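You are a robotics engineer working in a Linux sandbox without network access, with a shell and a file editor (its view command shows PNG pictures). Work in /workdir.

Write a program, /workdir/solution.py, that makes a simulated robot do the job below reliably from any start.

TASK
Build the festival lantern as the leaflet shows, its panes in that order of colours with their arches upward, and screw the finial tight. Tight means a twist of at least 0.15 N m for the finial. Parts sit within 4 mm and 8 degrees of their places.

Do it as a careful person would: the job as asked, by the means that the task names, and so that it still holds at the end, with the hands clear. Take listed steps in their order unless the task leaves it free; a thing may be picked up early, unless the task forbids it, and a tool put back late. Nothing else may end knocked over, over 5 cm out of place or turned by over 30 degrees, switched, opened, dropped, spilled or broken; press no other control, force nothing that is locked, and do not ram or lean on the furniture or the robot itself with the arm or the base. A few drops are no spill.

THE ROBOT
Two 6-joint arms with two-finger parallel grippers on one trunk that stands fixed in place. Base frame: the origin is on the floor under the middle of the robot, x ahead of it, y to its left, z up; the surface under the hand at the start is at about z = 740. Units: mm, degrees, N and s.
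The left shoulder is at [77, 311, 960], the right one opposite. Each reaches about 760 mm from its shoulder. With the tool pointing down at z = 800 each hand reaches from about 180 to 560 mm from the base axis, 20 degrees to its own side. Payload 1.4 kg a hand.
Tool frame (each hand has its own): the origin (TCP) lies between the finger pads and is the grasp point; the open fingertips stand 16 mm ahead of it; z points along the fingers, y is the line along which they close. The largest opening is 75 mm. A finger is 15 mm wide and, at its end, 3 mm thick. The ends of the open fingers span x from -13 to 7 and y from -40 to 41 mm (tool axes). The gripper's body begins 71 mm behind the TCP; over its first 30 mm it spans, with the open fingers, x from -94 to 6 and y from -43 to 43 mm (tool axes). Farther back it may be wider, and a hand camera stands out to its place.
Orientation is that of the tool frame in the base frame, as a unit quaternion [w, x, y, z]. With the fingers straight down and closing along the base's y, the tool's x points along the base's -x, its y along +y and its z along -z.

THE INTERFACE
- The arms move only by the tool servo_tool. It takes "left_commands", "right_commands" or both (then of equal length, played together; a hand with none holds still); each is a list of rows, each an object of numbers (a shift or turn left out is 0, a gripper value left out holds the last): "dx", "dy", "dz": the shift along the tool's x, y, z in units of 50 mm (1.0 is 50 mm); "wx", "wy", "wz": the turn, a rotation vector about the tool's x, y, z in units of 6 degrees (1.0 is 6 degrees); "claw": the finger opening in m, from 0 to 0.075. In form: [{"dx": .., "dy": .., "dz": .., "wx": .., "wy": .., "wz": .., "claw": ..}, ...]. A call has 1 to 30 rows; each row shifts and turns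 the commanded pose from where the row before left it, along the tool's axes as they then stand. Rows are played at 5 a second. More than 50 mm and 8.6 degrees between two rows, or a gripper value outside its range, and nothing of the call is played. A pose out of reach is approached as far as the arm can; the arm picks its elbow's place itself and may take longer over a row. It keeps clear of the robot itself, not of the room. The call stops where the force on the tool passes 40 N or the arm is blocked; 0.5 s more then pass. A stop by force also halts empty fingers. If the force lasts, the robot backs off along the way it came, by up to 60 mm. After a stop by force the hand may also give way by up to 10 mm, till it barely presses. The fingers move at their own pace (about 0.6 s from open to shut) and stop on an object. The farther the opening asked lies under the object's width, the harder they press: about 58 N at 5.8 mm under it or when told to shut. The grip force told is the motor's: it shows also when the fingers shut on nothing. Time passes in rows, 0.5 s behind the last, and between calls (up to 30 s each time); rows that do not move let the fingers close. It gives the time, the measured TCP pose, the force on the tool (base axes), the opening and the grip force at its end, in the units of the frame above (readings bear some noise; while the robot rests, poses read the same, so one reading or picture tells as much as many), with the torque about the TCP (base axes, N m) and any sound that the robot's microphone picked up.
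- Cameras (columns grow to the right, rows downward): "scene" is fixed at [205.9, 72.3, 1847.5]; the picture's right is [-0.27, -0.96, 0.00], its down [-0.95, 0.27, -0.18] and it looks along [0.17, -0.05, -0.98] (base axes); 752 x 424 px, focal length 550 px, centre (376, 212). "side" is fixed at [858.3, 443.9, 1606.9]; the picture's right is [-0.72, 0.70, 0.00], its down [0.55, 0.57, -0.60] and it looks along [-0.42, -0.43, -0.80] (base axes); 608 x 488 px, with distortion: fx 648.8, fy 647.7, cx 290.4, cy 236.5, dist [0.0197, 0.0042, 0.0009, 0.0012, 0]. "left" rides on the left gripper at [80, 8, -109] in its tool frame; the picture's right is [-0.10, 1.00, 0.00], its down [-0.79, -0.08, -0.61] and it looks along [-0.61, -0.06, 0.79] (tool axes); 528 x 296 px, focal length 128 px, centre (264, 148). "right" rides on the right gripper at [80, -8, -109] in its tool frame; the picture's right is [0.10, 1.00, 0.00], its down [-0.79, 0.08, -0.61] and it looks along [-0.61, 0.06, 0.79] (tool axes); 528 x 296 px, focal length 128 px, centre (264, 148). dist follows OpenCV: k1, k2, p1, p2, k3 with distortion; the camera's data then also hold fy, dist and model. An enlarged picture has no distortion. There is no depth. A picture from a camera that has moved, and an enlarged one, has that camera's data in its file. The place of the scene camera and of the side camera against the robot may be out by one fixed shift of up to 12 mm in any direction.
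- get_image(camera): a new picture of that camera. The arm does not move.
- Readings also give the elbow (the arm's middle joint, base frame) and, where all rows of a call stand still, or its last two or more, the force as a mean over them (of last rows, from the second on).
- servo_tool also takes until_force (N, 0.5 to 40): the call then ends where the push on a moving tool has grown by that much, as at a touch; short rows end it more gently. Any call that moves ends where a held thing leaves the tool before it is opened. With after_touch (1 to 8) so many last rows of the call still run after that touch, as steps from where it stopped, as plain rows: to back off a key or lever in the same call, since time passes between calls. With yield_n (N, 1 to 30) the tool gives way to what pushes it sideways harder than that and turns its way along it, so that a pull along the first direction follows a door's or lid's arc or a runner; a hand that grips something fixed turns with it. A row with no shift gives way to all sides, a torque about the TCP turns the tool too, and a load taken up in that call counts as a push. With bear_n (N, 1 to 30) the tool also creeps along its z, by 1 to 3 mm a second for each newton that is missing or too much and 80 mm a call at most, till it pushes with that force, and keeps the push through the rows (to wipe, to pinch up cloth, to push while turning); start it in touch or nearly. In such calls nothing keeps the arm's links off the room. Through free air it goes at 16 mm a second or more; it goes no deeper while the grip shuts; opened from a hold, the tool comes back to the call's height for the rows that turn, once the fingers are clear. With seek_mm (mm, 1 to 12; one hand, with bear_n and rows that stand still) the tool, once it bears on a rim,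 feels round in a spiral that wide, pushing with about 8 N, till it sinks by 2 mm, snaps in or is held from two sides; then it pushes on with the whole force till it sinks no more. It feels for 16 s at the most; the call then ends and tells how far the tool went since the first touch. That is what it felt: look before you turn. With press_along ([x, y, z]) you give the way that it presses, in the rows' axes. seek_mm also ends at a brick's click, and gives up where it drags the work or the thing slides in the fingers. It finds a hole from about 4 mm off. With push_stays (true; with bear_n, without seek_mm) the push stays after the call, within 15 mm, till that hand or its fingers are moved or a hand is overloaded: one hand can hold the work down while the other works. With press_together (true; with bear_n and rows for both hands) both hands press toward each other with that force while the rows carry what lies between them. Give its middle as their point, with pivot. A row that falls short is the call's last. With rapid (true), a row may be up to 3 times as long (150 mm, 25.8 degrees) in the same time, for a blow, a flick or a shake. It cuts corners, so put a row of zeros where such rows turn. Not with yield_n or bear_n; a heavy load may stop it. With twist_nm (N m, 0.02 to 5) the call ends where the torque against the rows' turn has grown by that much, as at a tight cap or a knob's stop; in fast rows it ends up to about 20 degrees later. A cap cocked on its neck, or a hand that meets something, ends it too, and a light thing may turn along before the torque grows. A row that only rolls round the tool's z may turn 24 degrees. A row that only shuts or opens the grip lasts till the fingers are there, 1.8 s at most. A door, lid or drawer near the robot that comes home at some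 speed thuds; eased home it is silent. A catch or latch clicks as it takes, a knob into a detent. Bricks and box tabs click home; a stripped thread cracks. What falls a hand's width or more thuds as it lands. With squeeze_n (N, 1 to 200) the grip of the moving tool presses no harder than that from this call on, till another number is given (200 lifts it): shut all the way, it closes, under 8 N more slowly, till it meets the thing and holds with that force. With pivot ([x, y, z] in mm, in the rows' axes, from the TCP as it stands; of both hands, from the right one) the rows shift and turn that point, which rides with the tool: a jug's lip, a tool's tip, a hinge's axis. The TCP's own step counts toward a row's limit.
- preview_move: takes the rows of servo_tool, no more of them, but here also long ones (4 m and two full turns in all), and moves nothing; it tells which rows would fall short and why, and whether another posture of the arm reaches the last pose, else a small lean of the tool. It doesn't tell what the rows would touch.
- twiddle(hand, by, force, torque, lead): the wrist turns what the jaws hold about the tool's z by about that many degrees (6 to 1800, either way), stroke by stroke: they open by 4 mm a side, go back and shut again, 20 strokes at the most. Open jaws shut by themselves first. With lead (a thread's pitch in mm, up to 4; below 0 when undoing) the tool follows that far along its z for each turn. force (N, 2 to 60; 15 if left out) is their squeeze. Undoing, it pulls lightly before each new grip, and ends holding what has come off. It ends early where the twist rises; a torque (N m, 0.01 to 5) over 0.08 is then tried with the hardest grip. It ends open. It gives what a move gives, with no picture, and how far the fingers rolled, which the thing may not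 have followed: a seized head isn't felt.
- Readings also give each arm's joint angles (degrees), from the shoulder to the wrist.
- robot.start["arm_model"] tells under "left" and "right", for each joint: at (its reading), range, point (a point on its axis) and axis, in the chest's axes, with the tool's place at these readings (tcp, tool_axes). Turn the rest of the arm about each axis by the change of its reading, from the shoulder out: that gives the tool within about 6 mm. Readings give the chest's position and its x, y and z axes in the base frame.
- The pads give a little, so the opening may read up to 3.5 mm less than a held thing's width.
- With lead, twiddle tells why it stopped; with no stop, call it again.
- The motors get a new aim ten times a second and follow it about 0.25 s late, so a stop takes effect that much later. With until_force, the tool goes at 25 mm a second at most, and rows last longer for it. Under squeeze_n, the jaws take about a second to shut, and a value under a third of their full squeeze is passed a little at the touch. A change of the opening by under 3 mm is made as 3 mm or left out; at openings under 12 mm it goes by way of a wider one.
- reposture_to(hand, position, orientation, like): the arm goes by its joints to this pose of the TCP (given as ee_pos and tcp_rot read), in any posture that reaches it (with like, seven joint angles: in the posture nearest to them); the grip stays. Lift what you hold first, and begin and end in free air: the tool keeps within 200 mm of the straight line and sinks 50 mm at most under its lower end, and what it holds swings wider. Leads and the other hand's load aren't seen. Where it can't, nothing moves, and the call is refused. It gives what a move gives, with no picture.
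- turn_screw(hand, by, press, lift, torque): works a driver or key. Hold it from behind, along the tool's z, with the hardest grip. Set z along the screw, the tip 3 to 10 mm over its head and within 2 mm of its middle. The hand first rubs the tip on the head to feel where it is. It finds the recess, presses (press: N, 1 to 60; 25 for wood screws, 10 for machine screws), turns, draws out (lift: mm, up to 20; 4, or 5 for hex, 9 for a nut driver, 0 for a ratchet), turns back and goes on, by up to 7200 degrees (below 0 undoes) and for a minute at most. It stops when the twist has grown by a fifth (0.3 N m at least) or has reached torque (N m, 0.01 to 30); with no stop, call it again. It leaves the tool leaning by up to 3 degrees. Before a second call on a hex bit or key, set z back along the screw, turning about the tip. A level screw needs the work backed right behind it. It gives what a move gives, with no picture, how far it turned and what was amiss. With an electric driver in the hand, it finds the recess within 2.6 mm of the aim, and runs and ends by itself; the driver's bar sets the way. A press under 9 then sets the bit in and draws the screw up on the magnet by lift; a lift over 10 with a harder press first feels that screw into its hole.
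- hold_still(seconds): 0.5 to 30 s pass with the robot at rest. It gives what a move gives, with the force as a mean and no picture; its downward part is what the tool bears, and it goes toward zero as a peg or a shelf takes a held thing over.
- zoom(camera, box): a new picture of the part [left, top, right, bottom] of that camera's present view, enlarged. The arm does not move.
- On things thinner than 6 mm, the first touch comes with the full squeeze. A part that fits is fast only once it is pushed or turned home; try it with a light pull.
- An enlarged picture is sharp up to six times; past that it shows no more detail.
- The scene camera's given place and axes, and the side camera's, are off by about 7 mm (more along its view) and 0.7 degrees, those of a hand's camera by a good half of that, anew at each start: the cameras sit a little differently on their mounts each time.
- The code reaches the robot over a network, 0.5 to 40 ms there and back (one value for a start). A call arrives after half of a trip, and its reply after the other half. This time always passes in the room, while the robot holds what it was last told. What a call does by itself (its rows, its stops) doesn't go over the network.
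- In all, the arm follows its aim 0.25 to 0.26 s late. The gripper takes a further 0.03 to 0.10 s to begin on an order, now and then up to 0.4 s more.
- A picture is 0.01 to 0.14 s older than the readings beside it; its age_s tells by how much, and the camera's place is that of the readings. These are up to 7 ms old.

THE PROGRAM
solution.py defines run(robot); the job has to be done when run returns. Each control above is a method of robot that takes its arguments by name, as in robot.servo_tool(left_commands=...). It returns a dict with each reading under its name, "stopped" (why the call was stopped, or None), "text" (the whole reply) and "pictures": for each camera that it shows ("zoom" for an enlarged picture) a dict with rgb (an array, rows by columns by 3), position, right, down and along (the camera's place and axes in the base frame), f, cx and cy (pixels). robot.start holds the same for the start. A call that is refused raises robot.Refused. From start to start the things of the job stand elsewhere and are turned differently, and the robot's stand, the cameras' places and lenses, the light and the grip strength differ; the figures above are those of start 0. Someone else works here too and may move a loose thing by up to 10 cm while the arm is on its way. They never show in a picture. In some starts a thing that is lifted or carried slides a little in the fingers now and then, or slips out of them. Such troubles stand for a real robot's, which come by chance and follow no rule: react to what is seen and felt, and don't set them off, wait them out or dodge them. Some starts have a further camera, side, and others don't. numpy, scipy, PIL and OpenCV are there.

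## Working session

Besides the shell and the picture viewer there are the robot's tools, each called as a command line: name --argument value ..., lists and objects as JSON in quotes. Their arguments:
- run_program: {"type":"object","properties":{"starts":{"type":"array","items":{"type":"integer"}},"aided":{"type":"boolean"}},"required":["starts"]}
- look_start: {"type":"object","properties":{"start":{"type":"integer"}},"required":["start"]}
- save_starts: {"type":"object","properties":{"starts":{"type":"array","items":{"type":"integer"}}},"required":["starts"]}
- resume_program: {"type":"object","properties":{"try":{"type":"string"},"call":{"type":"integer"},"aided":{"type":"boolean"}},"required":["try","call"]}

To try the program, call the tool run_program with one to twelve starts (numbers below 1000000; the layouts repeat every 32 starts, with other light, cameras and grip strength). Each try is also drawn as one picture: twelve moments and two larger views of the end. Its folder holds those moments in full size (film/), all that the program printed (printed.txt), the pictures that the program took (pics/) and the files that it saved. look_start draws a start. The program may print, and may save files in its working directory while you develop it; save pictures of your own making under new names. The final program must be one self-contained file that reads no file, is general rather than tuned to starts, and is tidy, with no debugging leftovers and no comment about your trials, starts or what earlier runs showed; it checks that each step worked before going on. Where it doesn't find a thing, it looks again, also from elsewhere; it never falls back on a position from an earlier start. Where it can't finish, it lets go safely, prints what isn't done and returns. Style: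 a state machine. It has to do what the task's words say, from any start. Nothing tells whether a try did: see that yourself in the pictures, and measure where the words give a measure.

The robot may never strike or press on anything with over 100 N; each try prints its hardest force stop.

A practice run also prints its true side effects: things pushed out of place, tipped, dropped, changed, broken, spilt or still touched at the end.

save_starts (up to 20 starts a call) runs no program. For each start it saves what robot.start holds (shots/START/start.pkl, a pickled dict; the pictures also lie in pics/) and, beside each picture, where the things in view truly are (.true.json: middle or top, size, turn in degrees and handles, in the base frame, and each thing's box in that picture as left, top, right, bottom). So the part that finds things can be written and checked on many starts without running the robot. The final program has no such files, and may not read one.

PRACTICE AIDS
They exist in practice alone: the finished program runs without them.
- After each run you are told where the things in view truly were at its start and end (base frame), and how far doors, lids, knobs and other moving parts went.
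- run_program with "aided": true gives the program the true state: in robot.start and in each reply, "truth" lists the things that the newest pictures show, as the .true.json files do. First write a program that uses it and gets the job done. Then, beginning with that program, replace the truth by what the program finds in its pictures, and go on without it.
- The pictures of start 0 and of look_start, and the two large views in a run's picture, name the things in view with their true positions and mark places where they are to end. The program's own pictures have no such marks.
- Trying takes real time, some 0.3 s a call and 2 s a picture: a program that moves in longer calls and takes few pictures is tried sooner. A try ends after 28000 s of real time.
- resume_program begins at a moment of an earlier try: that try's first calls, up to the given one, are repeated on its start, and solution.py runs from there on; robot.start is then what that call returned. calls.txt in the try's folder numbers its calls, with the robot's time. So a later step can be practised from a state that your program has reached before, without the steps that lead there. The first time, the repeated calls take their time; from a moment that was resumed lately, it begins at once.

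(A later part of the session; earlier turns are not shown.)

```bash
cd /workdir && cat src/h_arm.py src/f_linkage.py src/i_room.py
```

```text
# ---------------------------------------------------------------------------- cameras and arms

class Setback(Exception):
    """A step has not worked out."""


class Eye:
    """One of the robot's cameras."""

    def __init__(self, robot, name):
        picture = robot.start['pictures'][name]
        axes = squared(np.c_[picture['right'], picture['down'], picture['along']])
        self.robot, self.name, self.body = robot, name, Body(name, T=pose(picture['position'], axes))
        self.balances = []
        self.wide = self.view(picture)

    def view(self, picture, wide=True):
        balance = mat_colour(picture['rgb']) if wide else None
        if balance is not None:
            self.balances.append(balance)
        return View(picture, self.body, np.median(self.balances, 0) if self.balances else USUAL_MAT)

    def look(self):
        self.wide = self.view(self.robot.get_image(camera=self.name)['pictures'][self.name])
        return self.wide

    def zoom(self, point, radius):
        """An enlarged view of what lies within a radius of a point."""
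        size = self.wide.size
        far = max(carry(inverse(self.body.world), point)[2], 30.0)
        half = size * np.clip(radius * self.wide.f / far / size[1], 1 / 12, 0.49)
        middle = np.clip(self.wide.project(point) + 0.5, half, size - half)
        reply = self.robot.zoom(camera=self.name, box=[float(each) for each in np.r_[middle - half, middle + half]])
        return self.view(reply['pictures']['zoom'], wide=False)


class Arm:
    """An arm: where its hand truly is, and how to send it somewhere.

    The readings miss some faults: offsets of the joints, their sag under weight, play in the wrist, and the
    true places of the arm's foot and of its fingers. Each look through the hand's camera tells more about them.
    """

    FAULTS = np.r_[0.4, 0.45, 0.1, 2.2, 1.5, 1.6, 0.05, 0.05, 0.35, 0.9, 0.35, 0.05,
                   16, 12, 16, 0.4, 1.0, 0.7, 0.5, 0.5, 0.5, 0.2, 0.2, 0.2]
    DRIFT = np.r_[0.05, 0.03, 0.03, 0.08, 0.08, 0.08, np.zeros(6), 0.25, 0.25, 0.25, np.zeros(9)]
    PLAY = 11   # the fault that is the first joint's play
    FRICTION = np.r_[0.03, 0.12, 0.06, 0.10, 0.10, 0.10]     # how far each motor trails its aim
    SOFTNESS = np.r_[0.17, 0.17, 0.12, 4.2, 4.2, 6.0]        # and how much farther for each N m
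    ROW = ('dx', 'dy', 'dz', 'wx', 'wy', 'wz')

    def __init__(self, robot, side):
        start = robot.start
        self.robot, self.side, self.outward = robot, side, 1 if side == 'left' else -1
        chest = pose(start['chest position'], squared(np.transpose(start['chest axes'])))
        self.linkage = Linkage(start['arm_model'][side], chest)
        self.tool, self.load, self.ready = Body('hand', T=self.reading_in(start)), None, False
        self.eye = Eye(robot, side)
        self.eye.body.attach(self.tool)
        self.eye.body.solids = CAMERA_SOLIDS
        self.board, self.faults, self.spread = np.eye(4), np.zeros(len(self.FAULTS)), np.diag(self.FAULTS ** 2)
        self.faults[self.PLAY] = 0.12
        self.sense, self.sag = np.zeros(6), np.zeros(6)     # which way each joint last went; how far it rests off its aim
        self.push, self.rub = 0.0, 4.0      # how hard the fingers are to press downward; the force that friction feigns
        self.note(start)
        self.aim = self.read

    # where the hand is

    def reading_in(self, reply):
        return pose(reply[self.side + '_ee_pos'], Rotation.from_quat(np.roll(reply[self.side + '_tcp_rot'], -1)).as_matrix())

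    def note(self, reply):
        self.read, self.stopped = self.reading_in(reply), reply.get('stopped')
        if f'{self.side} hand out of reach' in reply.get('text', ''):
            self.stopped = self.stopped or 'out of reach'
        self.gap = reply[self.side + '_finger_gap']
        self.force, self.torque = np.array(reply[self.side + '_ft_force']), np.array(reply[self.side + '_torque'])
        self.tool.solids = hand_solids(round(self.gap))
        self.locate()

    def locate(self):
        root = pose(self.linkage.root)
        self.foot = inverse(self.board) @ root @ from_step(self.faults[12:18]) @ inverse(root)
        self.fingers = from_step(self.faults[18:])
        self.joints = self.linkage.solve(self.read, clip=True)
        self.joints = self.joints + self.give(self.joints) @ self.faults[:12]
        self.tool.T = self.pose_at(self.joints)

    def levers(self, joints):
        """The levers on each joint of weights at the upper arm, the forearm, the wrist, the gripper and the pads."""
        T, points, axes = self.linkage.chain(joints)
        middles = np.r_[(points[1:3] + points[2:4]) / 2, points[4:5], carry(T, [[-44, 0, -100], PADS[:3, 3]])]
        levers = (np.cross(UP, middles - points[:, None]) * axes[:, None]).sum(-1)
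        return levers * (np.arange(6)[:, None] <= [1, 2, 3, 5, 5])

    def give(self, joints):
        """How far the joints stand from their readings for one unit of each of their faults."""
        load = self.levers(joints) @ [1.0, 1.0, 0.6, 0.9, -self.push / 9.81] / 100
        return np.c_[np.eye(6), np.diag(load)[:, 1:5], np.diag(np.tanh(10 * load))[:, 3], -np.diag(self.sense)[:, 0]]

    def lead(self, joints, push):
        """How far the motors' aims must lie beyond these joint angles for the fingers to press downward so hard."""
        return self.SOFTNESS * self.levers(joints)[:, -1] * push / 1000

    def twist_about(self, point):
        """The torque on the hand about the upright through a point."""
        return self.torque[2] + np.cross(self.tool.T[:3, 3] - point, self.force)[2] / 1000

    def pose_at(self, joints):
        return self.foot @ self.linkage.chain(joints)[0] @ self.fingers

    def joints_for(self, T):
        return self.linkage.solve(inverse(self.foot) @ T @ inverse(self.fingers))

    def margin(self, joints):
        return self.linkage.margin(joints - self.faults[:6])

    def bones(self, joints):
        """The tool's pose at these joint angles, and points along the middle of the forearm and the wrist."""
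        T, points, _ = self.linkage.chain(joints)
        T = self.foot @ T @ self.fingers
        elbow, wrist, hinge = carry(self.foot, points[2:5])
        crossing = carry(T, self.linkage.crossing)
        return T, np.r_[np.linspace(elbow, wrist, 8)[3:], np.linspace(wrist, crossing, 3)[1:],
                        np.linspace(crossing, crossing + 75 * unit(hinge - crossing), 3)[1:]]

    def distance(self, way, other):
        """How near to the other arm this one comes along a way, from middle to middle."""
        def points(arm, joints):
            T, links = arm.bones(joints)
            return np.r_[links, carry(T, [(0, 0, 0), (-70, 0, -80), (-20, 0, -80), (-45, 0, -160), (80, 0, -120)])]

        theirs = points(other, other.joints)
        return min(np.linalg.norm(points(self, joints)[:, None] - theirs, axis=2).min() for joints in way)

    def reading_for(self, joints):
        """What the joints read when they stand at these angles."""
        nearly = joints - self.give(joints) @ self.faults[:12]
        return joints - self.give(nearly) @ self.faults[:12]

    def effects(self):
        """How the hand's pose, in its own frame, depends on the faults."""
        T, points, axes = self.linkage.chain(self.joints)
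        points, axes = np.r_[points, [self.linkage.root] * 3], np.r_[axes, np.eye(3)]
        turns = np.c_[np.radians(np.cross(axes, T[:3, 3] - points)) @ T[:3, :3], axes @ T[:3, :3]].T
        return np.c_[turns[:, :6] @ self.give(self.joints), np.r_[T[:3, :3].T, np.zeros((3, 3))], turns[:, 6:], np.eye(6)]

    def doubt(self, wobble=1.0):
        """The covariance of the hand's pose before a look."""
        self.spread = self.spread + np.diag((wobble * self.DRIFT) ** 2)
        return self.effects() @ self.spread @ self.effects().T

    def forget(self):
        self.spread = np.diag(self.FAULTS ** 2)

    def learn(self, seen, doubt):
        """Takes in the pose of the hand that a look has shown, and its covariance."""
        effects = self.effects()
        before = effects @ self.spread @ effects.T
        gain = self.spread @ effects.T @ np.linalg.inv(before)
        for _ in range(2):
            self.locate()
            self.faults = self.faults + gain @ to_step(inverse(self.tool.T) @ seen)
        self.spread = self.spread - gain @ (before - doubt) @ gain.T
        self.locate()

    # moving it

    def play(self, readings, claw=None, **options):
        """Aims the tool at one pose after another, a row each if it is near. Tells whether all rows were played."""
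        aims = [self.aim]
        for goal in readings:
            start, (far, angle) = aims[-1], apart(aims[-1], goal)
            count = math.ceil(max(far / 48, angle / 8.3, 0.1))
            aims += [between(start, goal, (k + 1) / count) for k in range(count)]
        steps = [to_step(inverse(a) @ b) / [50, 50, 50, 6, 6, 6] for a, b in zip(aims, aims[1:])]
        rows = [dict(zip(self.ROW, map(float, step))) for step in steps]
        if claw is not None:
            rows[max(len(rows) - 6, 0)]['claw'] = float(np.clip(claw, 0, 75)) / 1000
        for first in range(0, len(rows), 30):
            self.note(self.robot.servo_tool(**{self.side + '_commands': rows[first:first + 30]}, **options))
            if self.stopped:
                self.aim, self.push = self.read, 0.0
                return False
            self.aim = aims[min(first + 30, len(rows))]
        return True

    def aims_for(self, way, push):
        """The aims that take the joints along a way, with a lead for their friction, their play and the push."""
        aims = []
        for before, joints, self.push in zip([self.joints] + way, way, np.linspace(self.push, push, len(way) + 1)[1:]):
            self.sense = np.clip(self.sense + (joints - before) / 0.08, -1, 1)
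            lead = self.sense * self.FRICTION + self.sag + self.lead(joints, self.push)
            aims.append(self.linkage.chain(self.reading_for(joints) + lead)[0])
        return aims

    def follow(self, way, claw=None, free=True, push=0.0):
        """Moves by these joint angles, ending with this push; free tells that nothing is touched on the way."""
        start, aims = self.aim, self.aims_for(way, push)
        self.play(aims + aims[-1:] * (3 if push else 1), claw)
        trouble = self.stopped
        if norm(self.force) > (12 + 2 * self.rub if free else push + 25) or 'force' in (trouble or ''):
            trouble = trouble or 'it has touched something'
            reached = int(np.argmin([apart(aim, self.read)[0] for aim in aims]))
            self.play(([start] + aims)[reached::-1][:5] + [([start] + aims)[max(reached - 4, 0)]])
        if trouble:
            raise Setback(f'the {self.side} arm was stopped: {trouble}')
        if free:
            trail = self.linkage.solve(self.aim, True) - self.linkage.solve(self.read, True)
            self.sag = np.clip(0.4 * self.sag + 0.6 * (trail - self.sense * self.FRICTION), -1, 1)
            self.rub += 0.2 * (norm(self.force) - self.rub)

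    def line(self, start, end, pace):
        """Joint angles along the straight line between two poses."""
        far, angle = apart(start, end)
        count = math.ceil(max(far, 4.5 * angle, 0.01) / pace)
        way = self.joints_for(np.array([between(start, end, (k + 1) / count) for k in range(count)]))
        if self.margin(way).min() < 0:
            raise Setback(f'the {self.side} arm cannot reach there')
        return list(way)

    def glide(self, T, pace=8.0, free=True, push=0.0):
        self.follow(self.line(self.tool.T, T, pace), free=free, push=push)

    def grips(self, width):
        return max(0.8, width - 4.5) < self.gap < width + 2.5

    def open(self, gap):
        self.push = 0.0
        self.play([self.aim] * 3, gap)

    def shut(self, squeeze):
        self.play([self.aim] * 6, 0, squeeze_n=squeeze)

# ---------------------------------------------------------------------------- an arm's joints

class Linkage:
    """The six moving joints of an arm, in the robot's base frame: turn, shoulder, elbow, and three at the wrist."""

    MOVING = [0, 1, 3, 4, 5, 6]

    def __init__(self, model, chest):
        self.rest = np.array(model['at'])[self.MOVING]
        self.limits = np.array(model['range'])[self.MOVING]
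        self.points = carry(chest, np.array(model['point'])[self.MOVING])
        self.axes = unit(np.array(model['axis'])[self.MOVING] @ chest[:3, :3].T)
        self.tool = chest @ pose(model['tcp'], squared(np.array(model['tool_axes']).T))
        foot, shoulder, elbow, wrist, hinge, roll = self.points
        self.sense = np.sign(self.axes[0, 2])
        self.root = np.array([foot[0], foot[1], shoulder[2]])
        self.offset = norm(shoulder - self.root)
        self.upper, self.fore = norm(elbow - shoulder), norm(wrist - elbow)
        self.kink = angle_between(wrist - elbow, UP) - self.rest[1] - self.rest[2]
        crossing = hinge + self.axes[4] * ((roll - hinge) @ self.axes[4])
        self.neck, self.crossing = norm(crossing - wrist), carry(inverse(self.tool), crossing)

    def chain(self, joints):
        """The tool's pose, and a point and the direction of each joint's axis."""
        T, points, axes = np.eye(4), [], []
        for point, axis, angle in zip(self.points, self.axes, joints - self.rest):
            points.append(carry(T, point))
            axes.append(T[:3, :3] @ axis)
            rotation = turn(axis * angle)
            T = T @ pose(point - rotation @ point, rotation)
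        return T @ self.tool, np.array(points), np.array(axes)

    def solve(self, T, clip=False):
        """The joint angles for a tool pose, or for a stack of them; out of reach they are NaN, or clipped."""
        x, z = T[..., :3, 0], T[..., :3, 2]
        wrist = T[..., :3, 3] + T[..., :3, :3] @ self.crossing - self.root
        azimuth = np.arctan2(wrist[..., 1], wrist[..., 0])
        cosine, sine = np.cos(azimuth), np.sin(azimuth)
        pitch = (np.arctan2(z[..., 0] * cosine + z[..., 1] * sine, z[..., 2]) + math.pi / 4) % (2 * math.pi) - math.pi / 4
        lean = np.arcsin(np.clip(z[..., 1] * cosine - z[..., 0] * sine, -1, 1))
        plain = np.stack([np.cos(pitch) * cosine, np.cos(pitch) * sine, -np.sin(pitch)], -1)
        roll = np.arctan2((x * np.cross(z, plain)).sum(-1), (x * plain).sum(-1))
        out = np.hypot(wrist[..., 0], wrist[..., 1]) - self.offset - self.neck * np.sin(pitch)
        up = wrist[..., 2] - self.neck * np.cos(pitch)
        stretch = (out ** 2 + up ** 2 - self.upper ** 2 - self.fore ** 2) / (2 * self.upper * self.fore)
        bend = np.where(clip | (np.abs(stretch) <= 1), np.arccos(np.clip(stretch, -1, 1)), np.nan)
        shoulder = np.arctan2(out, up) - np.arctan2(self.fore * np.sin(bend), self.upper + self.fore * np.cos(bend))
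        elbow = bend - math.radians(self.kink)
        return np.degrees(np.stack([self.sense * azimuth, shoulder, elbow, pitch - shoulder - elbow,
                                    math.pi / 2 - self.sense * lean, self.sense * roll], -1))

    def margin(self, joints):
        """How far the joints are from their limits, and the elbow from straight."""
        room = np.minimum(joints - self.limits[:, 0], self.limits[:, 1] - joints).min(-1)
        return np.nan_to_num(np.minimum(room, (joints[..., 2] + self.kink - 14) / 1.5), nan=-99)


# ---------------------------------------------------------------------------- what is in the way

class Bulk:
    """The room that a hand takes up at one opening, with what it holds, in the tool's frame."""

    def __init__(self, hulls):
        self.skin = np.concatenate([hull.skin(7.0) for hull in hulls])
        self.low, self.high = self.skin.min(0), self.skin.max(0)
        self.hulls = hulls

    @staticmethod
    @functools.cache
    def of_hand(gap):
        camera = box((70, -25, -140), (108, 25, -102))
        stalk = Hull(np.r_[camera, box((-20, -20, -150), (-10, 20, -105))], 'finger')
        heel = Hull(box((-98, -27 - gap / 2, -70), (-66, 27 + gap / 2, -50)), 'finger')
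        return Bulk(hand_solids(gap) + [stalk, heel])

    @staticmethod
    def of_load(part):
        low, high = part.skin.min(0), part.skin.max(0)
        if part.name in PANE_COLOURS:
            corners = box(low, high)
        else:
            corners = [polar(1.035 * high[1], angle, z) for angle in range(0, 360, 30) for z in (low[2], high[2])]
        return Bulk([Hull(carry(part.T, corners), 'other')])

    def distance(self, points, limit):
        points = points[((points > self.low - limit) & (points < self.high + limit)).all(1)]
        return min([limit] + [distance_to(hull, points) for hull in self.hulls])


def distance_to(hull, points):
    return (hull.planes[:, :3] @ points.T + hull.planes[:, 3:]).max(0).min(initial=np.inf)


class Room:
    """The things round the robot, as far as they are known."""

    FAR = 25.0

    def __init__(self, board, leaflet):
        self.fixtures, self.parts = fixtures(), []
        self.mishaps = []   # poses of a hand in which something has gone wrong
        _, mat, self.base, stands = self.fixtures
        self.fittings, self.stands = (np.concatenate([solid.skin(3.0) for solid in solids])
                                      for solids in (self.base.solids[1:], stands.solids))
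        table = box((-400, -1000, -60), (600, 1000, TABLE_Z))
        self.leaflet = Body('leaflet', [Hull(np.r_[LEAFLET, LEAFLET * [0, 1, 0] + [150, 0, 0]], 'other')], leaflet)
        leaflet = carry(leaflet, (self.leaflet.solids[0].corners - [75, 0, 0]) * [1.12, 1.02, 1.1] + [75, 0, 0])
        chest = carry(inverse(board), box((-100, -450, 600), (163, 450, 853)))
        self.floors = [Hull(table, 'table'), mat.solids[0]]
        shoulders = [carry(inverse(board), [polar(67, angle, z) + [60, y, 0] for angle in range(0, 360, 30) for z in (600, 1000)])
                     for y in (-300, 300)]
        self.walls = [Hull(corners, 'other') for corners in [leaflet, chest] + shoulders]

    def scene(self, *without):
        return self.fixtures + [self.leaflet] + [part for part in self.parts if part not in without]

    def obstacles(self, *without):
        parts = [part for part in self.parts if part not in without and (part.parent is None or part.rides_on(self.base))]
        return np.concatenate([self.stands, carry(self.base.T, self.fittings)] + [carry(part.world, part.berth) for part in parts])

    def clearance(self, arm, joints, bulks, obstacles):
        """How far a hand, its load and its wrist are from the ground, and from all other things."""
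        T, links = arm.bones(joints)
        skin = carry(T, np.concatenate([bulk.skin for bulk in bulks]))
        obstacles = obstacles[np.abs(obstacles - T[:3, 3]).max(1) < 330]
        local = carry(inverse(T), obstacles)
        high = obstacles[obstacles[:, 2] > links[:, 2].min() - 70][::3]
        around = [bulk.distance(local, self.FAR) for bulk in bulks]
        around += [min(distance_to(wall, skin) - 4, distance_to(wall, links) - 42) for wall in self.walls]
        around.append(np.linalg.norm(high[:, None] - links, axis=2).min(initial=np.inf) - 42)
        below = [distance_to(floor, skin) for floor in self.floors]
        below.append(distance_to(self.base.solids[0], carry(inverse(self.base.T), skin)))
        return min(self.FAR, *below), min(around)
```

```bash
cd /workdir && cat src/b2_colours.py src/d_vision.py src/e_kit.py
```

```text
# ---------------------------------------------------------------------------- colours

# Each material has two typical looks, relative to the blue mat in the same picture:
# (share, mean, deviations, correlations) of the logarithms of red / green, blue / green and green.
COLOURS = {
    'other': [(0.50, (0.160, -0.200, -0.60), (0.150, 0.150, 0.60), (-0.60, 0.00, 0.00)),
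              (0.50, (0.150, -0.200, 0.45), (0.070, 0.090, 0.35), (-0.60, 0.00, 0.00))],
    'mat': [(0.11, (0.004, -0.011, -0.61), (0.022, 0.024, 0.18), (-0.21, -0.11, 0.12)),
            (0.89, (-0.000, 0.001, -0.02), (0.018, 0.019, 0.13), (-0.24, -0.08, 0.07))],
    'table': [(0.04, (0.253, -0.346, -0.51), (0.032, 0.054, 0.23), (-0.77, 0.01, 0.02)),
              (0.96, (0.250, -0.341, 0.22), (0.021, 0.025, 0.17), (-0.46, -0.56, 0.36))],
    'board': [(0.60, (0.290, -0.400, -1.00), (0.040, 0.060, 0.30), (-0.30, 0.00, 0.00)),
              (0.40, (0.280, -0.380, -0.30), (0.040, 0.060, 0.30), (-0.30, 0.00, 0.00))],
    'wood': [(0.54, (0.520, -0.418, -0.48), (0.054, 0.063, 0.21), (-0.78, 0.46, -0.21)),
             (0.46, (0.442, -0.326, -0.26), (0.077, 0.063, 0.21), (-0.90, -0.62, 0.54))],
    'wood side': [(0.74, (0.554, -0.344, -1.16), (0.055, 0.082, 0.23), (-0.63, -0.07, -0.24)),
                  (0.26, (0.395, -0.165, -1.01), (0.103, 0.072, 0.30), (-0.76, -0.48, 0.13))],
    'bore': [(0.60, (0.540, -0.320, -2.10), (0.160, 0.150, 0.40), (-0.50, 0.30, -0.40)),
             (0.40, (0.550, -0.450, -1.40), (0.140, 0.250, 0.35), (-0.50, 0.00, 0.00))],
    'brass': [(0.84, (0.355, -0.907, 0.16), (0.046, 0.088, 0.25), (-0.82, -0.76, 0.62)),
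              (0.16, (0.059, -0.282, 0.85), (0.041, 0.191, 0.11), (-0.59, -0.08, 0.09))],
    'brass side': [(0.18, (0.841, -1.171, -1.51), (0.163, 0.263, 0.36), (0.54, -0.76, -0.84)),
                   (0.82, (0.696, -1.190, -0.86), (0.115, 0.201, 0.29), (-0.76, -0.64, 0.44))],
    'gilt': [(0.24, (0.408, -0.813, -0.51), (0.175, 0.174, 0.21), (-0.60, -0.21, 0.05)),
             (0.76, (0.359, -0.862, -0.10), (0.069, 0.181, 0.32), (-0.80, -0.65, 0.44))],
    'outer gilt': [(0.63, (0.630, -1.440, -0.62), (0.070, 0.250, 0.31), (-0.30, -0.20, 0.00)),
                   (0.37, (0.200, -0.550, -0.55), (0.080, 0.170, 0.31), (-0.70, 0.00, 0.00))],
    'inner gilt': [(0.37, (0.570, -1.750, -0.70), (0.045, 0.270, 0.39), (-0.40, -0.30, 0.00)),
                   (0.63, (0.510, -1.510, -0.34), (0.045, 0.260, 0.39), (-0.60, -0.30, 0.00))],
    'frame': [(0.06, (0.183, -0.413, -0.21), (0.449, 0.273, 0.44), (0.53, -0.41, 0.04)),
              (0.94, (0.316, -0.687, 0.00), (0.035, 0.097, 0.18), (-0.55, -0.41, 0.17))],
    'flame': [(0.52, (0.479, -0.949, -0.17), (0.018, 0.048, 0.21), (-0.23, -0.18, 0.02)),
              (0.48, (0.416, -0.835, 0.23), (0.045, 0.146, 0.26), (-0.67, -0.11, -0.52))],
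    'stand': [(0.56, (0.293, -0.363, -0.95), (0.036, 0.054, 0.21), (-0.61, -0.16, 0.09)),
              (0.44, (0.279, -0.347, -0.61), (0.054, 0.078, 0.34), (-0.89, -0.29, 0.24))],
    'finger': [(0.92, (0.159, -0.178, -0.79), (0.032, 0.044, 0.19), (-0.55, -0.09, -0.11)),
               (0.08, (0.141, -0.183, 0.13), (0.084, 0.115, 0.34), (-0.97, 0.02, -0.07))],
    'wax': [(0.29, (0.210, -0.342, -0.11), (0.020, 0.027, 0.24), (-0.38, -0.19, 0.17)),
            (0.71, (0.183, -0.310, 0.55), (0.019, 0.026, 0.23), (-0.48, -0.57, 0.65))],
    'bead': [(0.30, (0.146, -0.193, 0.21), (0.027, 0.044, 0.26), (-0.73, -0.04, -0.10)),
             (0.70, (0.126, -0.181, 0.70), (0.022, 0.021, 0.13), (-0.40, -0.36, 0.14))],
    'red': [(0.69, (1.286, -0.098, -0.77), (0.143, 0.052, 0.19), (0.68, -0.72, -0.46)),
            (0.31, (0.901, -0.145, -0.56), (0.246, 0.054, 0.45), (0.11, -0.83, 0.11))],
    'pink': [(0.43, (0.608, 0.074, -0.39), (0.117, 0.071, 0.19), (0.76, -0.42, -0.31)),
             (0.57, (0.669, -0.000, -0.34), (0.108, 0.088, 0.21), (0.73, -0.73, -0.50))],
    'blue': [(0.29, (-0.161, 0.447, -0.79), (0.139, 0.112, 0.18), (-0.87, 0.22, -0.24)),
             (0.71, (0.028, 0.194, -0.44), (0.085, 0.128, 0.26), (-0.80, 0.39, -0.61))],
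    'green': [(0.33, (-0.545, -0.625, -0.46), (0.298, 0.103, 0.13), (0.36, 0.14, 0.30)),
              (0.67, (-0.166, -0.448, -0.28), (0.148, 0.114, 0.21), (0.03, 0.59, 0.17))],
}
USUAL_MAT = np.array([-0.05, 0.085, 4.65])
MATERIAL = {name: number for number, name in enumerate(COLOURS)}
LOOK_SHARE, LOOK_MEAN, LOOK_DEVIATION, LOOK_CORRELATION = (
    np.array([[look[k] for look in looks] for looks in COLOURS.values()]) for k in range(4))
LOOK_SPREAD = LOOK_DEVIATION[..., None] * np.linalg.cholesky(
    np.insert(LOOK_CORRELATION, 0, 1.0, -1)[..., [[0, 1, 2], [1, 0, 3], [2, 3, 0]]])
LOOK_WHITEN = np.linalg.inv(LOOK_SPREAD)
LOOK_PEAK = np.log(LOOK_SHARE * np.linalg.det(LOOK_WHITEN)) + 2.0


def colour_of(rgb):
    """Two colour ratios and the brightness, all as logarithms."""
    logs = np.log(np.asarray(rgb, np.float32) + 6.0)
    return np.stack([logs[..., 0] - logs[..., 1], logs[..., 2] - logs[..., 1], logs[..., 1]], -1)


def mat_colour(rgb):
    """The colour of the blue mat in a picture, which serves as its white balance; None if too little shows."""
    colour = colour_of(cv2.blur(rgb, (5, 5))[::3, ::3]).reshape(-1, 3)
    blue = colour[:, 1] - colour[:, 0]
    colour = colour[(blue > -0.02) & (blue < 0.42) & (colour[:, 1] > 0.0) & (np.abs(colour[:, 2] - 4.55) < 0.55)]
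    if len(colour) < 300:
        return None
    return np.median(colour[colour[:, 2] >= np.median(colour[:, 2])], 0)


def likelihood(colour, material):
    """How well colours (relative to the mat's) suit materials, as a logarithm; 0 is no better than chance."""
    off = np.einsum('...ij,...j->...i', LOOK_WHITEN[material], colour[..., None, :] - LOOK_MEAN[material])
    return np.maximum((LOOK_PEAK[material] - 3.5 * np.log1p((off ** 2).sum(-1) / 4.0)).max(-1), 0.0)


def vote(colour, material, other):
    """From 1, where a colour speaks for a material, to -1, where it speaks for the other."""
    return np.tanh((likelihood(colour, material) - likelihood(colour, other)) / 2)


def distinct_pairs():
    """Which two materials differ enough for the edge between them to show."""
    numbers = np.arange(len(COLOURS))
    typical = LOOK_MEAN[:, :, None] + 1.5 * np.r_[np.eye(3), -np.eye(3)] @ LOOK_SPREAD.swapaxes(-1, -2)
    votes = vote(typical[:, None], numbers[:, None, None, None], numbers[:, None, None])
    clarity = (votes.mean(-1) * LOOK_SHARE[:, None]).sum(-1)
    return clarity + clarity.T > 1.5


DISTINCT = distinct_pairs()
LIKE_THE_ROOM = [MATERIAL['table'], MATERIAL['bead']]   # the table ends anywhere, and the leaflet is white
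DISTINCT[LIKE_THE_ROOM, MATERIAL['other']] = DISTINCT[MATERIAL['other'], LIKE_THE_ROOM] = False

# ---------------------------------------------------------------------------- matching models to pictures

def cast(bodies, eye, rays):
    """Distance, material and body number of what the models show along these rays."""
    depth, material, owner = np.full(len(rays), np.inf), np.zeros(len(rays), int), np.full(len(rays), -1)
    for number, body in enumerate(bodies):
        T = body.world
        local_eye, local_rays = (eye - T[:3, 3]) @ T[:3, :3], rays @ T[:3, :3]
        for solid in body.solids:
            to_middle = solid.middle - local_eye
            beyond = to_middle @ to_middle - solid.reach ** 2
            i = np.flatnonzero(local_rays @ to_middle > (math.sqrt(beyond) if beyond > 0 else -np.inf))
            if len(i):
                t, face = solid.hit(local_eye, local_rays[i])
                nearer = t < depth[i]
                i = i[nearer]
                depth[i], material[i], owner[i] = t[nearer], face[nearer], number
    return depth, material, owner


class View:
    """A picture, and the body that stands for its camera (x right, y down, z along the view)."""

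    def __init__(self, picture, camera, balance):
        self.rgb, self.camera, self.balance = picture['rgb'], camera, balance
        self.f, self.centre = float(picture['f']), np.array([picture['cx'], picture['cy']], float) - 0.5
        self.size = np.array(self.rgb.shape[1::-1])
        self.smooth = cv2.GaussianBlur(self.rgb.astype(np.float32), (0, 0), 0.6)

    def project(self, points):
        local = carry(inverse(self.camera.world), points)
        return self.centre + self.f * local[..., :2] / np.maximum(local[..., 2:], 1e-3)

    def rays(self, pixels):
        flat = (np.asarray(pixels, float) - self.centre) / self.f
        return unit(np.concatenate([flat, np.ones_like(flat[..., :1])], -1)) @ self.camera.world[:3, :3].T

    def on_level(self, pixels, z):
        """The points at height z that show at these pixels."""
        eye, rays = self.camera.world[:3, 3], self.rays(pixels)
        return eye + rays * ((z - eye[2]) / np.minimum(rays[..., 2:], -1e-6))

    def inside(self, pixels, border=0.0):
        return ((pixels >= border) & (pixels <= self.size - 1 - border)).all(-1)

    def sample(self, pixels):
        pixels = pixels.astype(np.float32)
        return cv2.remap(self.smooth, pixels[..., 0], pixels[..., 1], cv2.INTER_LINEAR, borderMode=cv2.BORDER_REPLICATE)

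    def colour(self, pixels):
        return colour_of(self.sample(pixels)) - self.balance

    def cast(self, bodies, pixels):
        return cast(bodies, self.camera.world[:3, 3], self.rays(pixels))

    def kept(self):
        """This view, with a camera that stays where the picture was taken."""
        view = copy.copy(self)
        view.camera = Body('camera', T=self.camera.world)
        return view

    def outline(self, body, spacing):
        """Points along all edges of a body, about spacing pixels apart, and their directions, in its own frame."""
        eye = carry(inverse(body.world), self.camera.world[:3, 3])
        lines = np.concatenate([solid.lines(eye) for solid in body.solids])
        a, along = lines[:, 0] - eye, unit(lines[:, 1] - lines[:, 0])
        start = (a * along).sum(1)
        far = np.linalg.norm(a - start[:, None] * along, axis=1) + 1e-6
        first = np.arctan2(start, far)
        sweep = np.arctan2(start + np.linalg.norm(lines[:, 1] - lines[:, 0], axis=1), far) - first
        i, share = spread(np.round(sweep * self.f / spacing).astype(int))
        points = [lines[i, 0] + along[i] * (far[i] * np.tan(first[i] + share * sweep[i]) - start[i])[:, None]]
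        directions = [along[i]]
        circles = np.concatenate([solid.circles for solid in body.solids])
        size = circles[:, 3] * self.f / np.linalg.norm(circles[:, :3] - eye, axis=1)
        i, share = spread(np.minimum(np.round(2 * math.pi * size / spacing), 200).astype(int))
        cosine, sine = np.cos(2 * math.pi * share), np.sin(2 * math.pi * share)
        points.append(circles[i, :3] + circles[i, 3:] * np.c_[cosine, sine, 0 * sine])
        directions.append(np.c_[-sine, cosine, 0 * sine])
        return np.concatenate(points), np.concatenate(directions)


class Edges:
    """The places where a body's model shows a change of material in a view, and where the picture shows it."""

    REACH = 8

    def __init__(self, view, body, scene, search, spacing):
        self.view, self.body = view, body
        local, directions = view.outline(body, spacing)
        T, eye = body.world, view.camera.world[:3, 3]
        points = carry(T, local)
        pixels = view.project(points)
        i = np.flatnonzero(view.inside(pixels, 3))
        along = unit(view.project(points[i] + 0.01 * directions[i] @ T[:3, :3].T) - pixels[i])
        normal = along[:, ::-1] * [1, -1]
        depth, sides, _ = view.cast(scene, np.r_[pixels[i] - 0.004 * normal, pixels[i] + 0.004 * normal])
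        depth, sides = depth.reshape(2, -1), sides.reshape(2, -1)
        keep = (np.abs(depth.min(0) - np.linalg.norm(points[i] - eye, axis=1)) < 1.2) & DISTINCT[sides[0], sides[1]]
        i, normal, sides = i[keep], normal[keep], sides[:, keep]
        step = max(0.75, search / self.REACH)
        clear = view.cast(scene, np.r_[pixels[i] - 2.6 * step * normal, pixels[i] + 2.6 * step * normal])[1]
        keep = ~DISTINCT[clear.reshape(2, -1), sides].any(0)
        self.index, self.normal, self.sides = i[keep], normal[keep], sides[:, keep]
        self.local, self.found, self.weight = local[self.index], pixels[self.index], np.zeros(len(self.index))
        self.swelling = body.blur * ((self.found - view.project(carry(T, body.solids[0].middle))) * self.normal).sum(1)
        if len(self.index):
            self.search(step, search)

    def search(self, step, search):
        """Finds the step from the one material to the other across each edge, then its steepest place."""
        half = 3
        offsets = np.arange(-self.REACH - half, self.REACH + half + 1) * step
        colour = self.view.colour(self.found[:, None] + offsets[:, None] * self.normal[:, None])
        votes = vote(colour, self.sides[1][:, None], self.sides[0][:, None])
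        count = len(offsets) - 2 * half
        score = sum(votes[:, half + k:half + k + count] - votes[:, half - k:half - k + count] for k in (1, 2, 3)) / 6
        offsets = offsets[half:-half]
        best = (score - 0.25 * (offsets / search) ** 2).argmax(1)
        self.weight = np.clip((score[np.arange(len(best)), best] - 0.25) / 0.4, 0, 1)
        fine = offsets[best, None] + np.linspace(-3, 3, 13) * step
        rgb = self.view.sample(self.found[:, None] + fine[..., None] * self.normal[:, None])
        change = unit(rgb[:, -3:].mean(1) - rgb[:, :3].mean(1))
        slope = np.maximum(np.einsum('nkc,nc->nk', np.diff(rgb, axis=1), change), 0) ** 2 + 1e-9
        offset = (slope * (fine[:, 1:] + fine[:, :-1]) / 2).sum(1) / slope.sum(1)
        self.found = self.found + offset[:, None] * self.normal

    def misses(self):
        """How far, in pixels, the picture's edges lie from the model's."""
        return ((self.found - self.view.project(carry(self.body.world, self.local))) * self.normal).sum(1)

    def jacobian(self, free):
        """How the model's edges move for steps of the free bodies, each in its own frame."""
        C, points = self.view.camera.world, carry(self.body.world, self.local)
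        seen = carry(inverse(C), points)
        pull = np.c_[self.normal, -(self.normal * seen[:, :2]).sum(1) / seen[:, 2]] * self.view.f / seen[:, 2:]
        pull = pull @ C[:3, :3].T
        columns = []
        for body in free:
            sign, T = self.body.rides_on(body) - self.view.camera.rides_on(body), body.world
            lever = np.cross(points - T[:3, 3], pull) * math.pi / 180
            columns.append(sign * np.c_[pull @ T[:3, :3], lever @ T[:3, :3]])
        return np.concatenate(columns, 1)


class Match:
    """Moves some bodies till the models' edges lie on the pictures' edges.

    free maps each body that may move to how far it may be off: six deviations in its own frame, or a covariance.
    """

    EDGE_NOISE = 1.0

    def __init__(self, views, scene, free, searches, use=None, spacing=5.0):
        self.free = list(free)
        self.start = [body.T.copy() for body in self.free]
        self.prior = np.zeros((6 * len(free), 6 * len(free)))
        for k, doubt in enumerate(free.values()):
            doubt = np.asarray(doubt, float)
            self.prior[6 * k:6 * k + 6, 6 * k:6 * k + 6] = np.linalg.inv(np.diag(doubt ** 2) if doubt.ndim == 1 else doubt)
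        self.covariance = np.linalg.inv(self.prior)
        for search in searches:
            self.edges = [Edges(view, body, scene, search, spacing) for view in views for body in use or scene
                          if body.solids and any(body.rides_on(f) != view.camera.rides_on(f) for f in free)]
            self.edges = [edges for edges in self.edges if len(edges.index)]
            for tolerance in (0.5, 0.3, 0.2, 0.2):
                self.improve(max(0.7, tolerance * search), max(1.0, search / 4))

    def improve(self, tolerance, coarseness):
        drift = np.concatenate([to_step(inverse(start) @ body.T) for start, body in zip(self.start, self.free)])
        normal, pull = self.prior.copy(), -self.prior @ drift
        for edges in self.edges:
            misses, jacobian = edges.misses(), edges.jacobian(self.free)
            weight = edges.weight / (1 + (misses / tolerance) ** 2) ** 2 / (self.EDGE_NOISE * coarseness) ** 2
            terms = np.c_[jacobian, misses]
            sums, size = terms.T @ (terms * weight[:, None]), (weight * edges.swelling) @ terms
            sums -= np.outer(size, size) / (1 + weight @ edges.swelling ** 2)   # a wrong size tells nothing
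            normal += sums[:-1, :-1]
            pull += sums[:-1, -1]
        self.covariance = np.linalg.inv(normal)
        for body, step in zip(self.free, (self.covariance @ pull).reshape(-1, 6)):
            body.T = body.T @ from_step(step)

    def doubt(self, body):
        k = 6 * self.free.index(body)
        return self.covariance[k:k + 6, k:k + 6]

    def support(self, body=None, within=1.5):
        """How many edge points (of a body, or of all) the pictures bear out, and what share of them that is."""
        chosen = [edges for edges in self.edges if body is None or edges.body is body]
        good = sum(float((edges.weight * (np.abs(edges.misses()) < within)).sum()) for edges in chosen)
        return good, good / max(1, sum(len(edges.index) for edges in chosen))

    def shows(self, body):
        count, share = self.support(body)
        return count > 8 and share > 0.42

# ---------------------------------------------------------------------------- the kit and the hands

TABLE_Z, TABLE_LOW, TABLE_HIGH = -9.0, (-230.0, -750.0), (420.0, 480.0)
LEAFLET = np.array([(0, -211, 0), (0, 211, 0), (130, 211, 268), (130, -211, 268)], float)   # about the middle of its foot
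MAT_LOW, MAT_HIGH = np.array([-200.0, -410.0]), np.array([120.0, 410.0])
FLOOR_Z, RIM_Z = 16.0, 28.0     # the top of the lantern's base, and of its sockets and rails
SOCKET_RADIUS = 66.0
SLOT_RADIUS = SOCKET_RADIUS * math.cos(math.pi / 6)
PILLAR_STANDS = [pose((x, y, 0)) for x in (-100, -25, 50) for y in (145, 200)]
PANE_STANDS = [pose((x, y, 0)) for x in (-100, -25, 50) for y in (272, 352)]
PANE_COLOURS = ('green', 'blue', 'pink')    # as on the leaflet: from the back round to the left, twice


def rail(T, profile, material, faces=()):
    """A bar along y beside a pane's foot, with this profile of (x, z)."""
    return Hull(carry(T, [(x, y, z) for x, z in profile for y in (-22.6, 22.6)]), material, faces)


def fixtures():
    """The table, the board, the lantern's base and the stands."""
    tops = [(UP, 'wood')] + [(polar(1, angle, 0.85), 'wood') for angle in range(0, 360, 60)]
    base = [Hull(hexagon(76.2, 0) + hexagon(76.2, 14.1) + hexagon(74.6, FLOOR_Z), 'wood side', tops),
            Lathe([(26.4, FLOOR_Z, 'brass side'), (26.4, 20.4, 'brass'), (23.8, 20.4, 'brass side'), (23.8, FLOOR_Z, '')])]
    for angle in range(0, 360, 60):
        base.append(Lathe([(8.5, FLOOR_Z, 'brass side'), (8.5, RIM_Z, 'brass'), (5.8, RIM_Z, 'brass'),
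                           (4.8, RIM_Z - 1, 'brass side'), (4.8, FLOOR_Z, '')], polar(SOCKET_RADIUS, angle + 30)))
        for side in (0, 180):
            T = spun(angle + side, polar(SLOT_RADIUS, angle))
            profile = [(2.25, FLOOR_Z), (5.65, FLOOR_Z), (5.65, RIM_Z), (3.65, RIM_Z), (2.25, RIM_Z - 1.4)]
            base.append(rail(T, profile, 'brass side', [(UP, 'brass'), (T[:3, :3] @ [-1, 0, 1], 'brass')]))
    stands = [Lathe([(9.45, 0, 'stand'), (9.45, 11.8, 'stand'), (5, 11.8, 'stand'), (5, 0, '')], T[:3, 3])
              for T in PILLAR_STANDS]
    stands += [rail(T @ spun(side), [(2.4, 0), (5.3, 0), (5.3, 11), (2.4, 11)], 'stand')
               for T in PANE_STANDS for side in (0, 180)]
    return [Body('table', [Hull(box((*TABLE_LOW, -40), (*TABLE_HIGH, TABLE_Z)), 'table')]),
            Body('board', [Hull(box((*MAT_LOW, TABLE_Z), (*MAT_HIGH, 0)), 'board', [(UP, 'mat')])]),
            Body('base', base), Body('stands', stands)]


def pane_solids(colour):
    arch = [(18, 15.5), (18, 60), (15, 69), (0, 79.5)]
    window = [(x, side * y, z) for x in (-2.05, 2.05) for side in (-1, 1) for y, z in arch]
    return [Hull(box((-2, -23.5, 0), (2, 23.5, 86)), colour, [((1, 0, 0), 'frame'), ((-1, 0, 0), 'frame')]),
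            Hull(window, colour)]


SOLIDS = {
    'holder': [Lathe([(0, 0, 'gilt'), (22.5, 0, 'outer gilt'), (23, 0.5, 'outer gilt'), (23, 15.2, 'gilt'), (22.4, 15.8, 'gilt'),
                      (20.4, 15.8, 'gilt'), (19.5, 14.9, 'inner gilt'), (19.5, 8.3, 'gilt'), (0, 8.3, '')])],
    'candle': [Lathe([(0, 0, 'wax'), (19, 0, 'wax'), (19, 29.8, 'wax'), (18.1, 30.7, 'wax'), (1.5, 30.7, 'flame'),
                      (4.5, 38.5, 'flame'), (3.6, 45, 'flame'), (0, 52, '')])],
    'pillar': [Lathe([(0, 0, 'gilt'), (3.4, 0, 'gilt'), (4.5, 2.5, 'gilt'), (4.5, 12, 'wood side'), (7.2, 12, 'wood side'),
                      (7.2, 14.5, 'frame'), (7.2, 19, 'wood side'), (7.2, 83, 'frame'), (7.2, 87.5, 'wood side'),
                      (7.2, 90, 'wood side'), (3.9, 90, 'gilt'), (3.9, 100, 'gilt'), (0.8, 106, 'gilt'), (0, 106, '')])],
    'ring': [Hull(hexagon(71, 0) + hexagon(71, 12), 'wood side', [(UP, 'wood'), (-UP, 'wood')],
                  [(0, 0, 45.8)] + [(*polar(SOCKET_RADIUS, 30 + 60 * k)[:2], 4.5) for k in range(6)])],
    'dome': [Lathe([(0, 0, 'gilt'), (44, 0, 'gilt'), (44, 7.2, 'gilt'), (52, 7.2, 'gilt'), (52, 10, 'gilt'), (47.6, 10, 'red')]
                   + [(47.6 * math.cos(a), 16 + 36.8 * math.sin(a), 'red') for a in np.linspace(0.02, 1.25, 8)]
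                   + [(11.2, 51.9, 'gilt'), (11.2, 54.6, 'gilt'), (8.8, 54.6, 'gilt'), (8.8, 68, 'gilt'),
                      (2.9, 68, 'gilt'), (2.9, 88, 'gilt'), (1.5, 90, 'gilt'), (0, 90, '')])],
    'bead': [Lathe([(3.5, 1.2, 'bead'), (4.8, 0, 'bead'), (9.1, 0, 'bead'), (12.6, 3, 'bead'), (12.6, 11.3, 'bead'),
                    (9.1, 14.3, 'bead'), (4.8, 14.3, 'bead'), (3.5, 13.1, 'finger'), (3.5, 1.2, '')])],
    'finial': [Lathe([(0, 12, 'bore'), (3.3, 12, 'bore'), (3.3, 0, 'gilt'), (10, 0, 'gilt'), (12.75, 2.2, 'gilt'),
                      (12.75, 14, 'gilt'), (6, 20.3, 'gilt'), (0.9, 34, 'gilt'), (0, 34, '')])],
    **{colour: pane_solids(colour) for colour in PANE_COLOURS},
}

PADS = pose((0.8, 0, 12))   # where the fingers take things, in the tool's frame
FINGER = ((16, -5, 6.7, 2.7), (-11.8, -26.1, 7.4, 7.1), (-44.5, -62, 7, 21.2), (-60, -94, 7, 27))  # z, x, x, thickness


@functools.cache
def hand_solids(gap):
    """The fingers at this opening, the gripper's body and the wrist, in the tool's frame."""
    solids = [Hull(box((-94, -45, -101), (7, 45, -60)), 'finger'), Hull(box((-80, -36, -200), (-10, 36, -101)), 'finger')]
    for side in (1, -1):
        rings = [[(x, side * (gap / 2 + y), z) for x in (low, high) for y in (0, thick)] for z, low, high, thick in FINGER]
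        solids += [Hull(a + b, 'finger') for a, b in zip(rings, rings[1:])]
    return solids


CAMERA_SOLIDS = [Hull(box((-12, -12, -27), (12, 12, -3)), 'finger'),     # its case and its stalk, in its own frame
                 Hull(np.r_[box((-6, -10, -21), (6, -10, -9)), box((-6, -85, 20), (6, -85, 32))], 'finger')]
```

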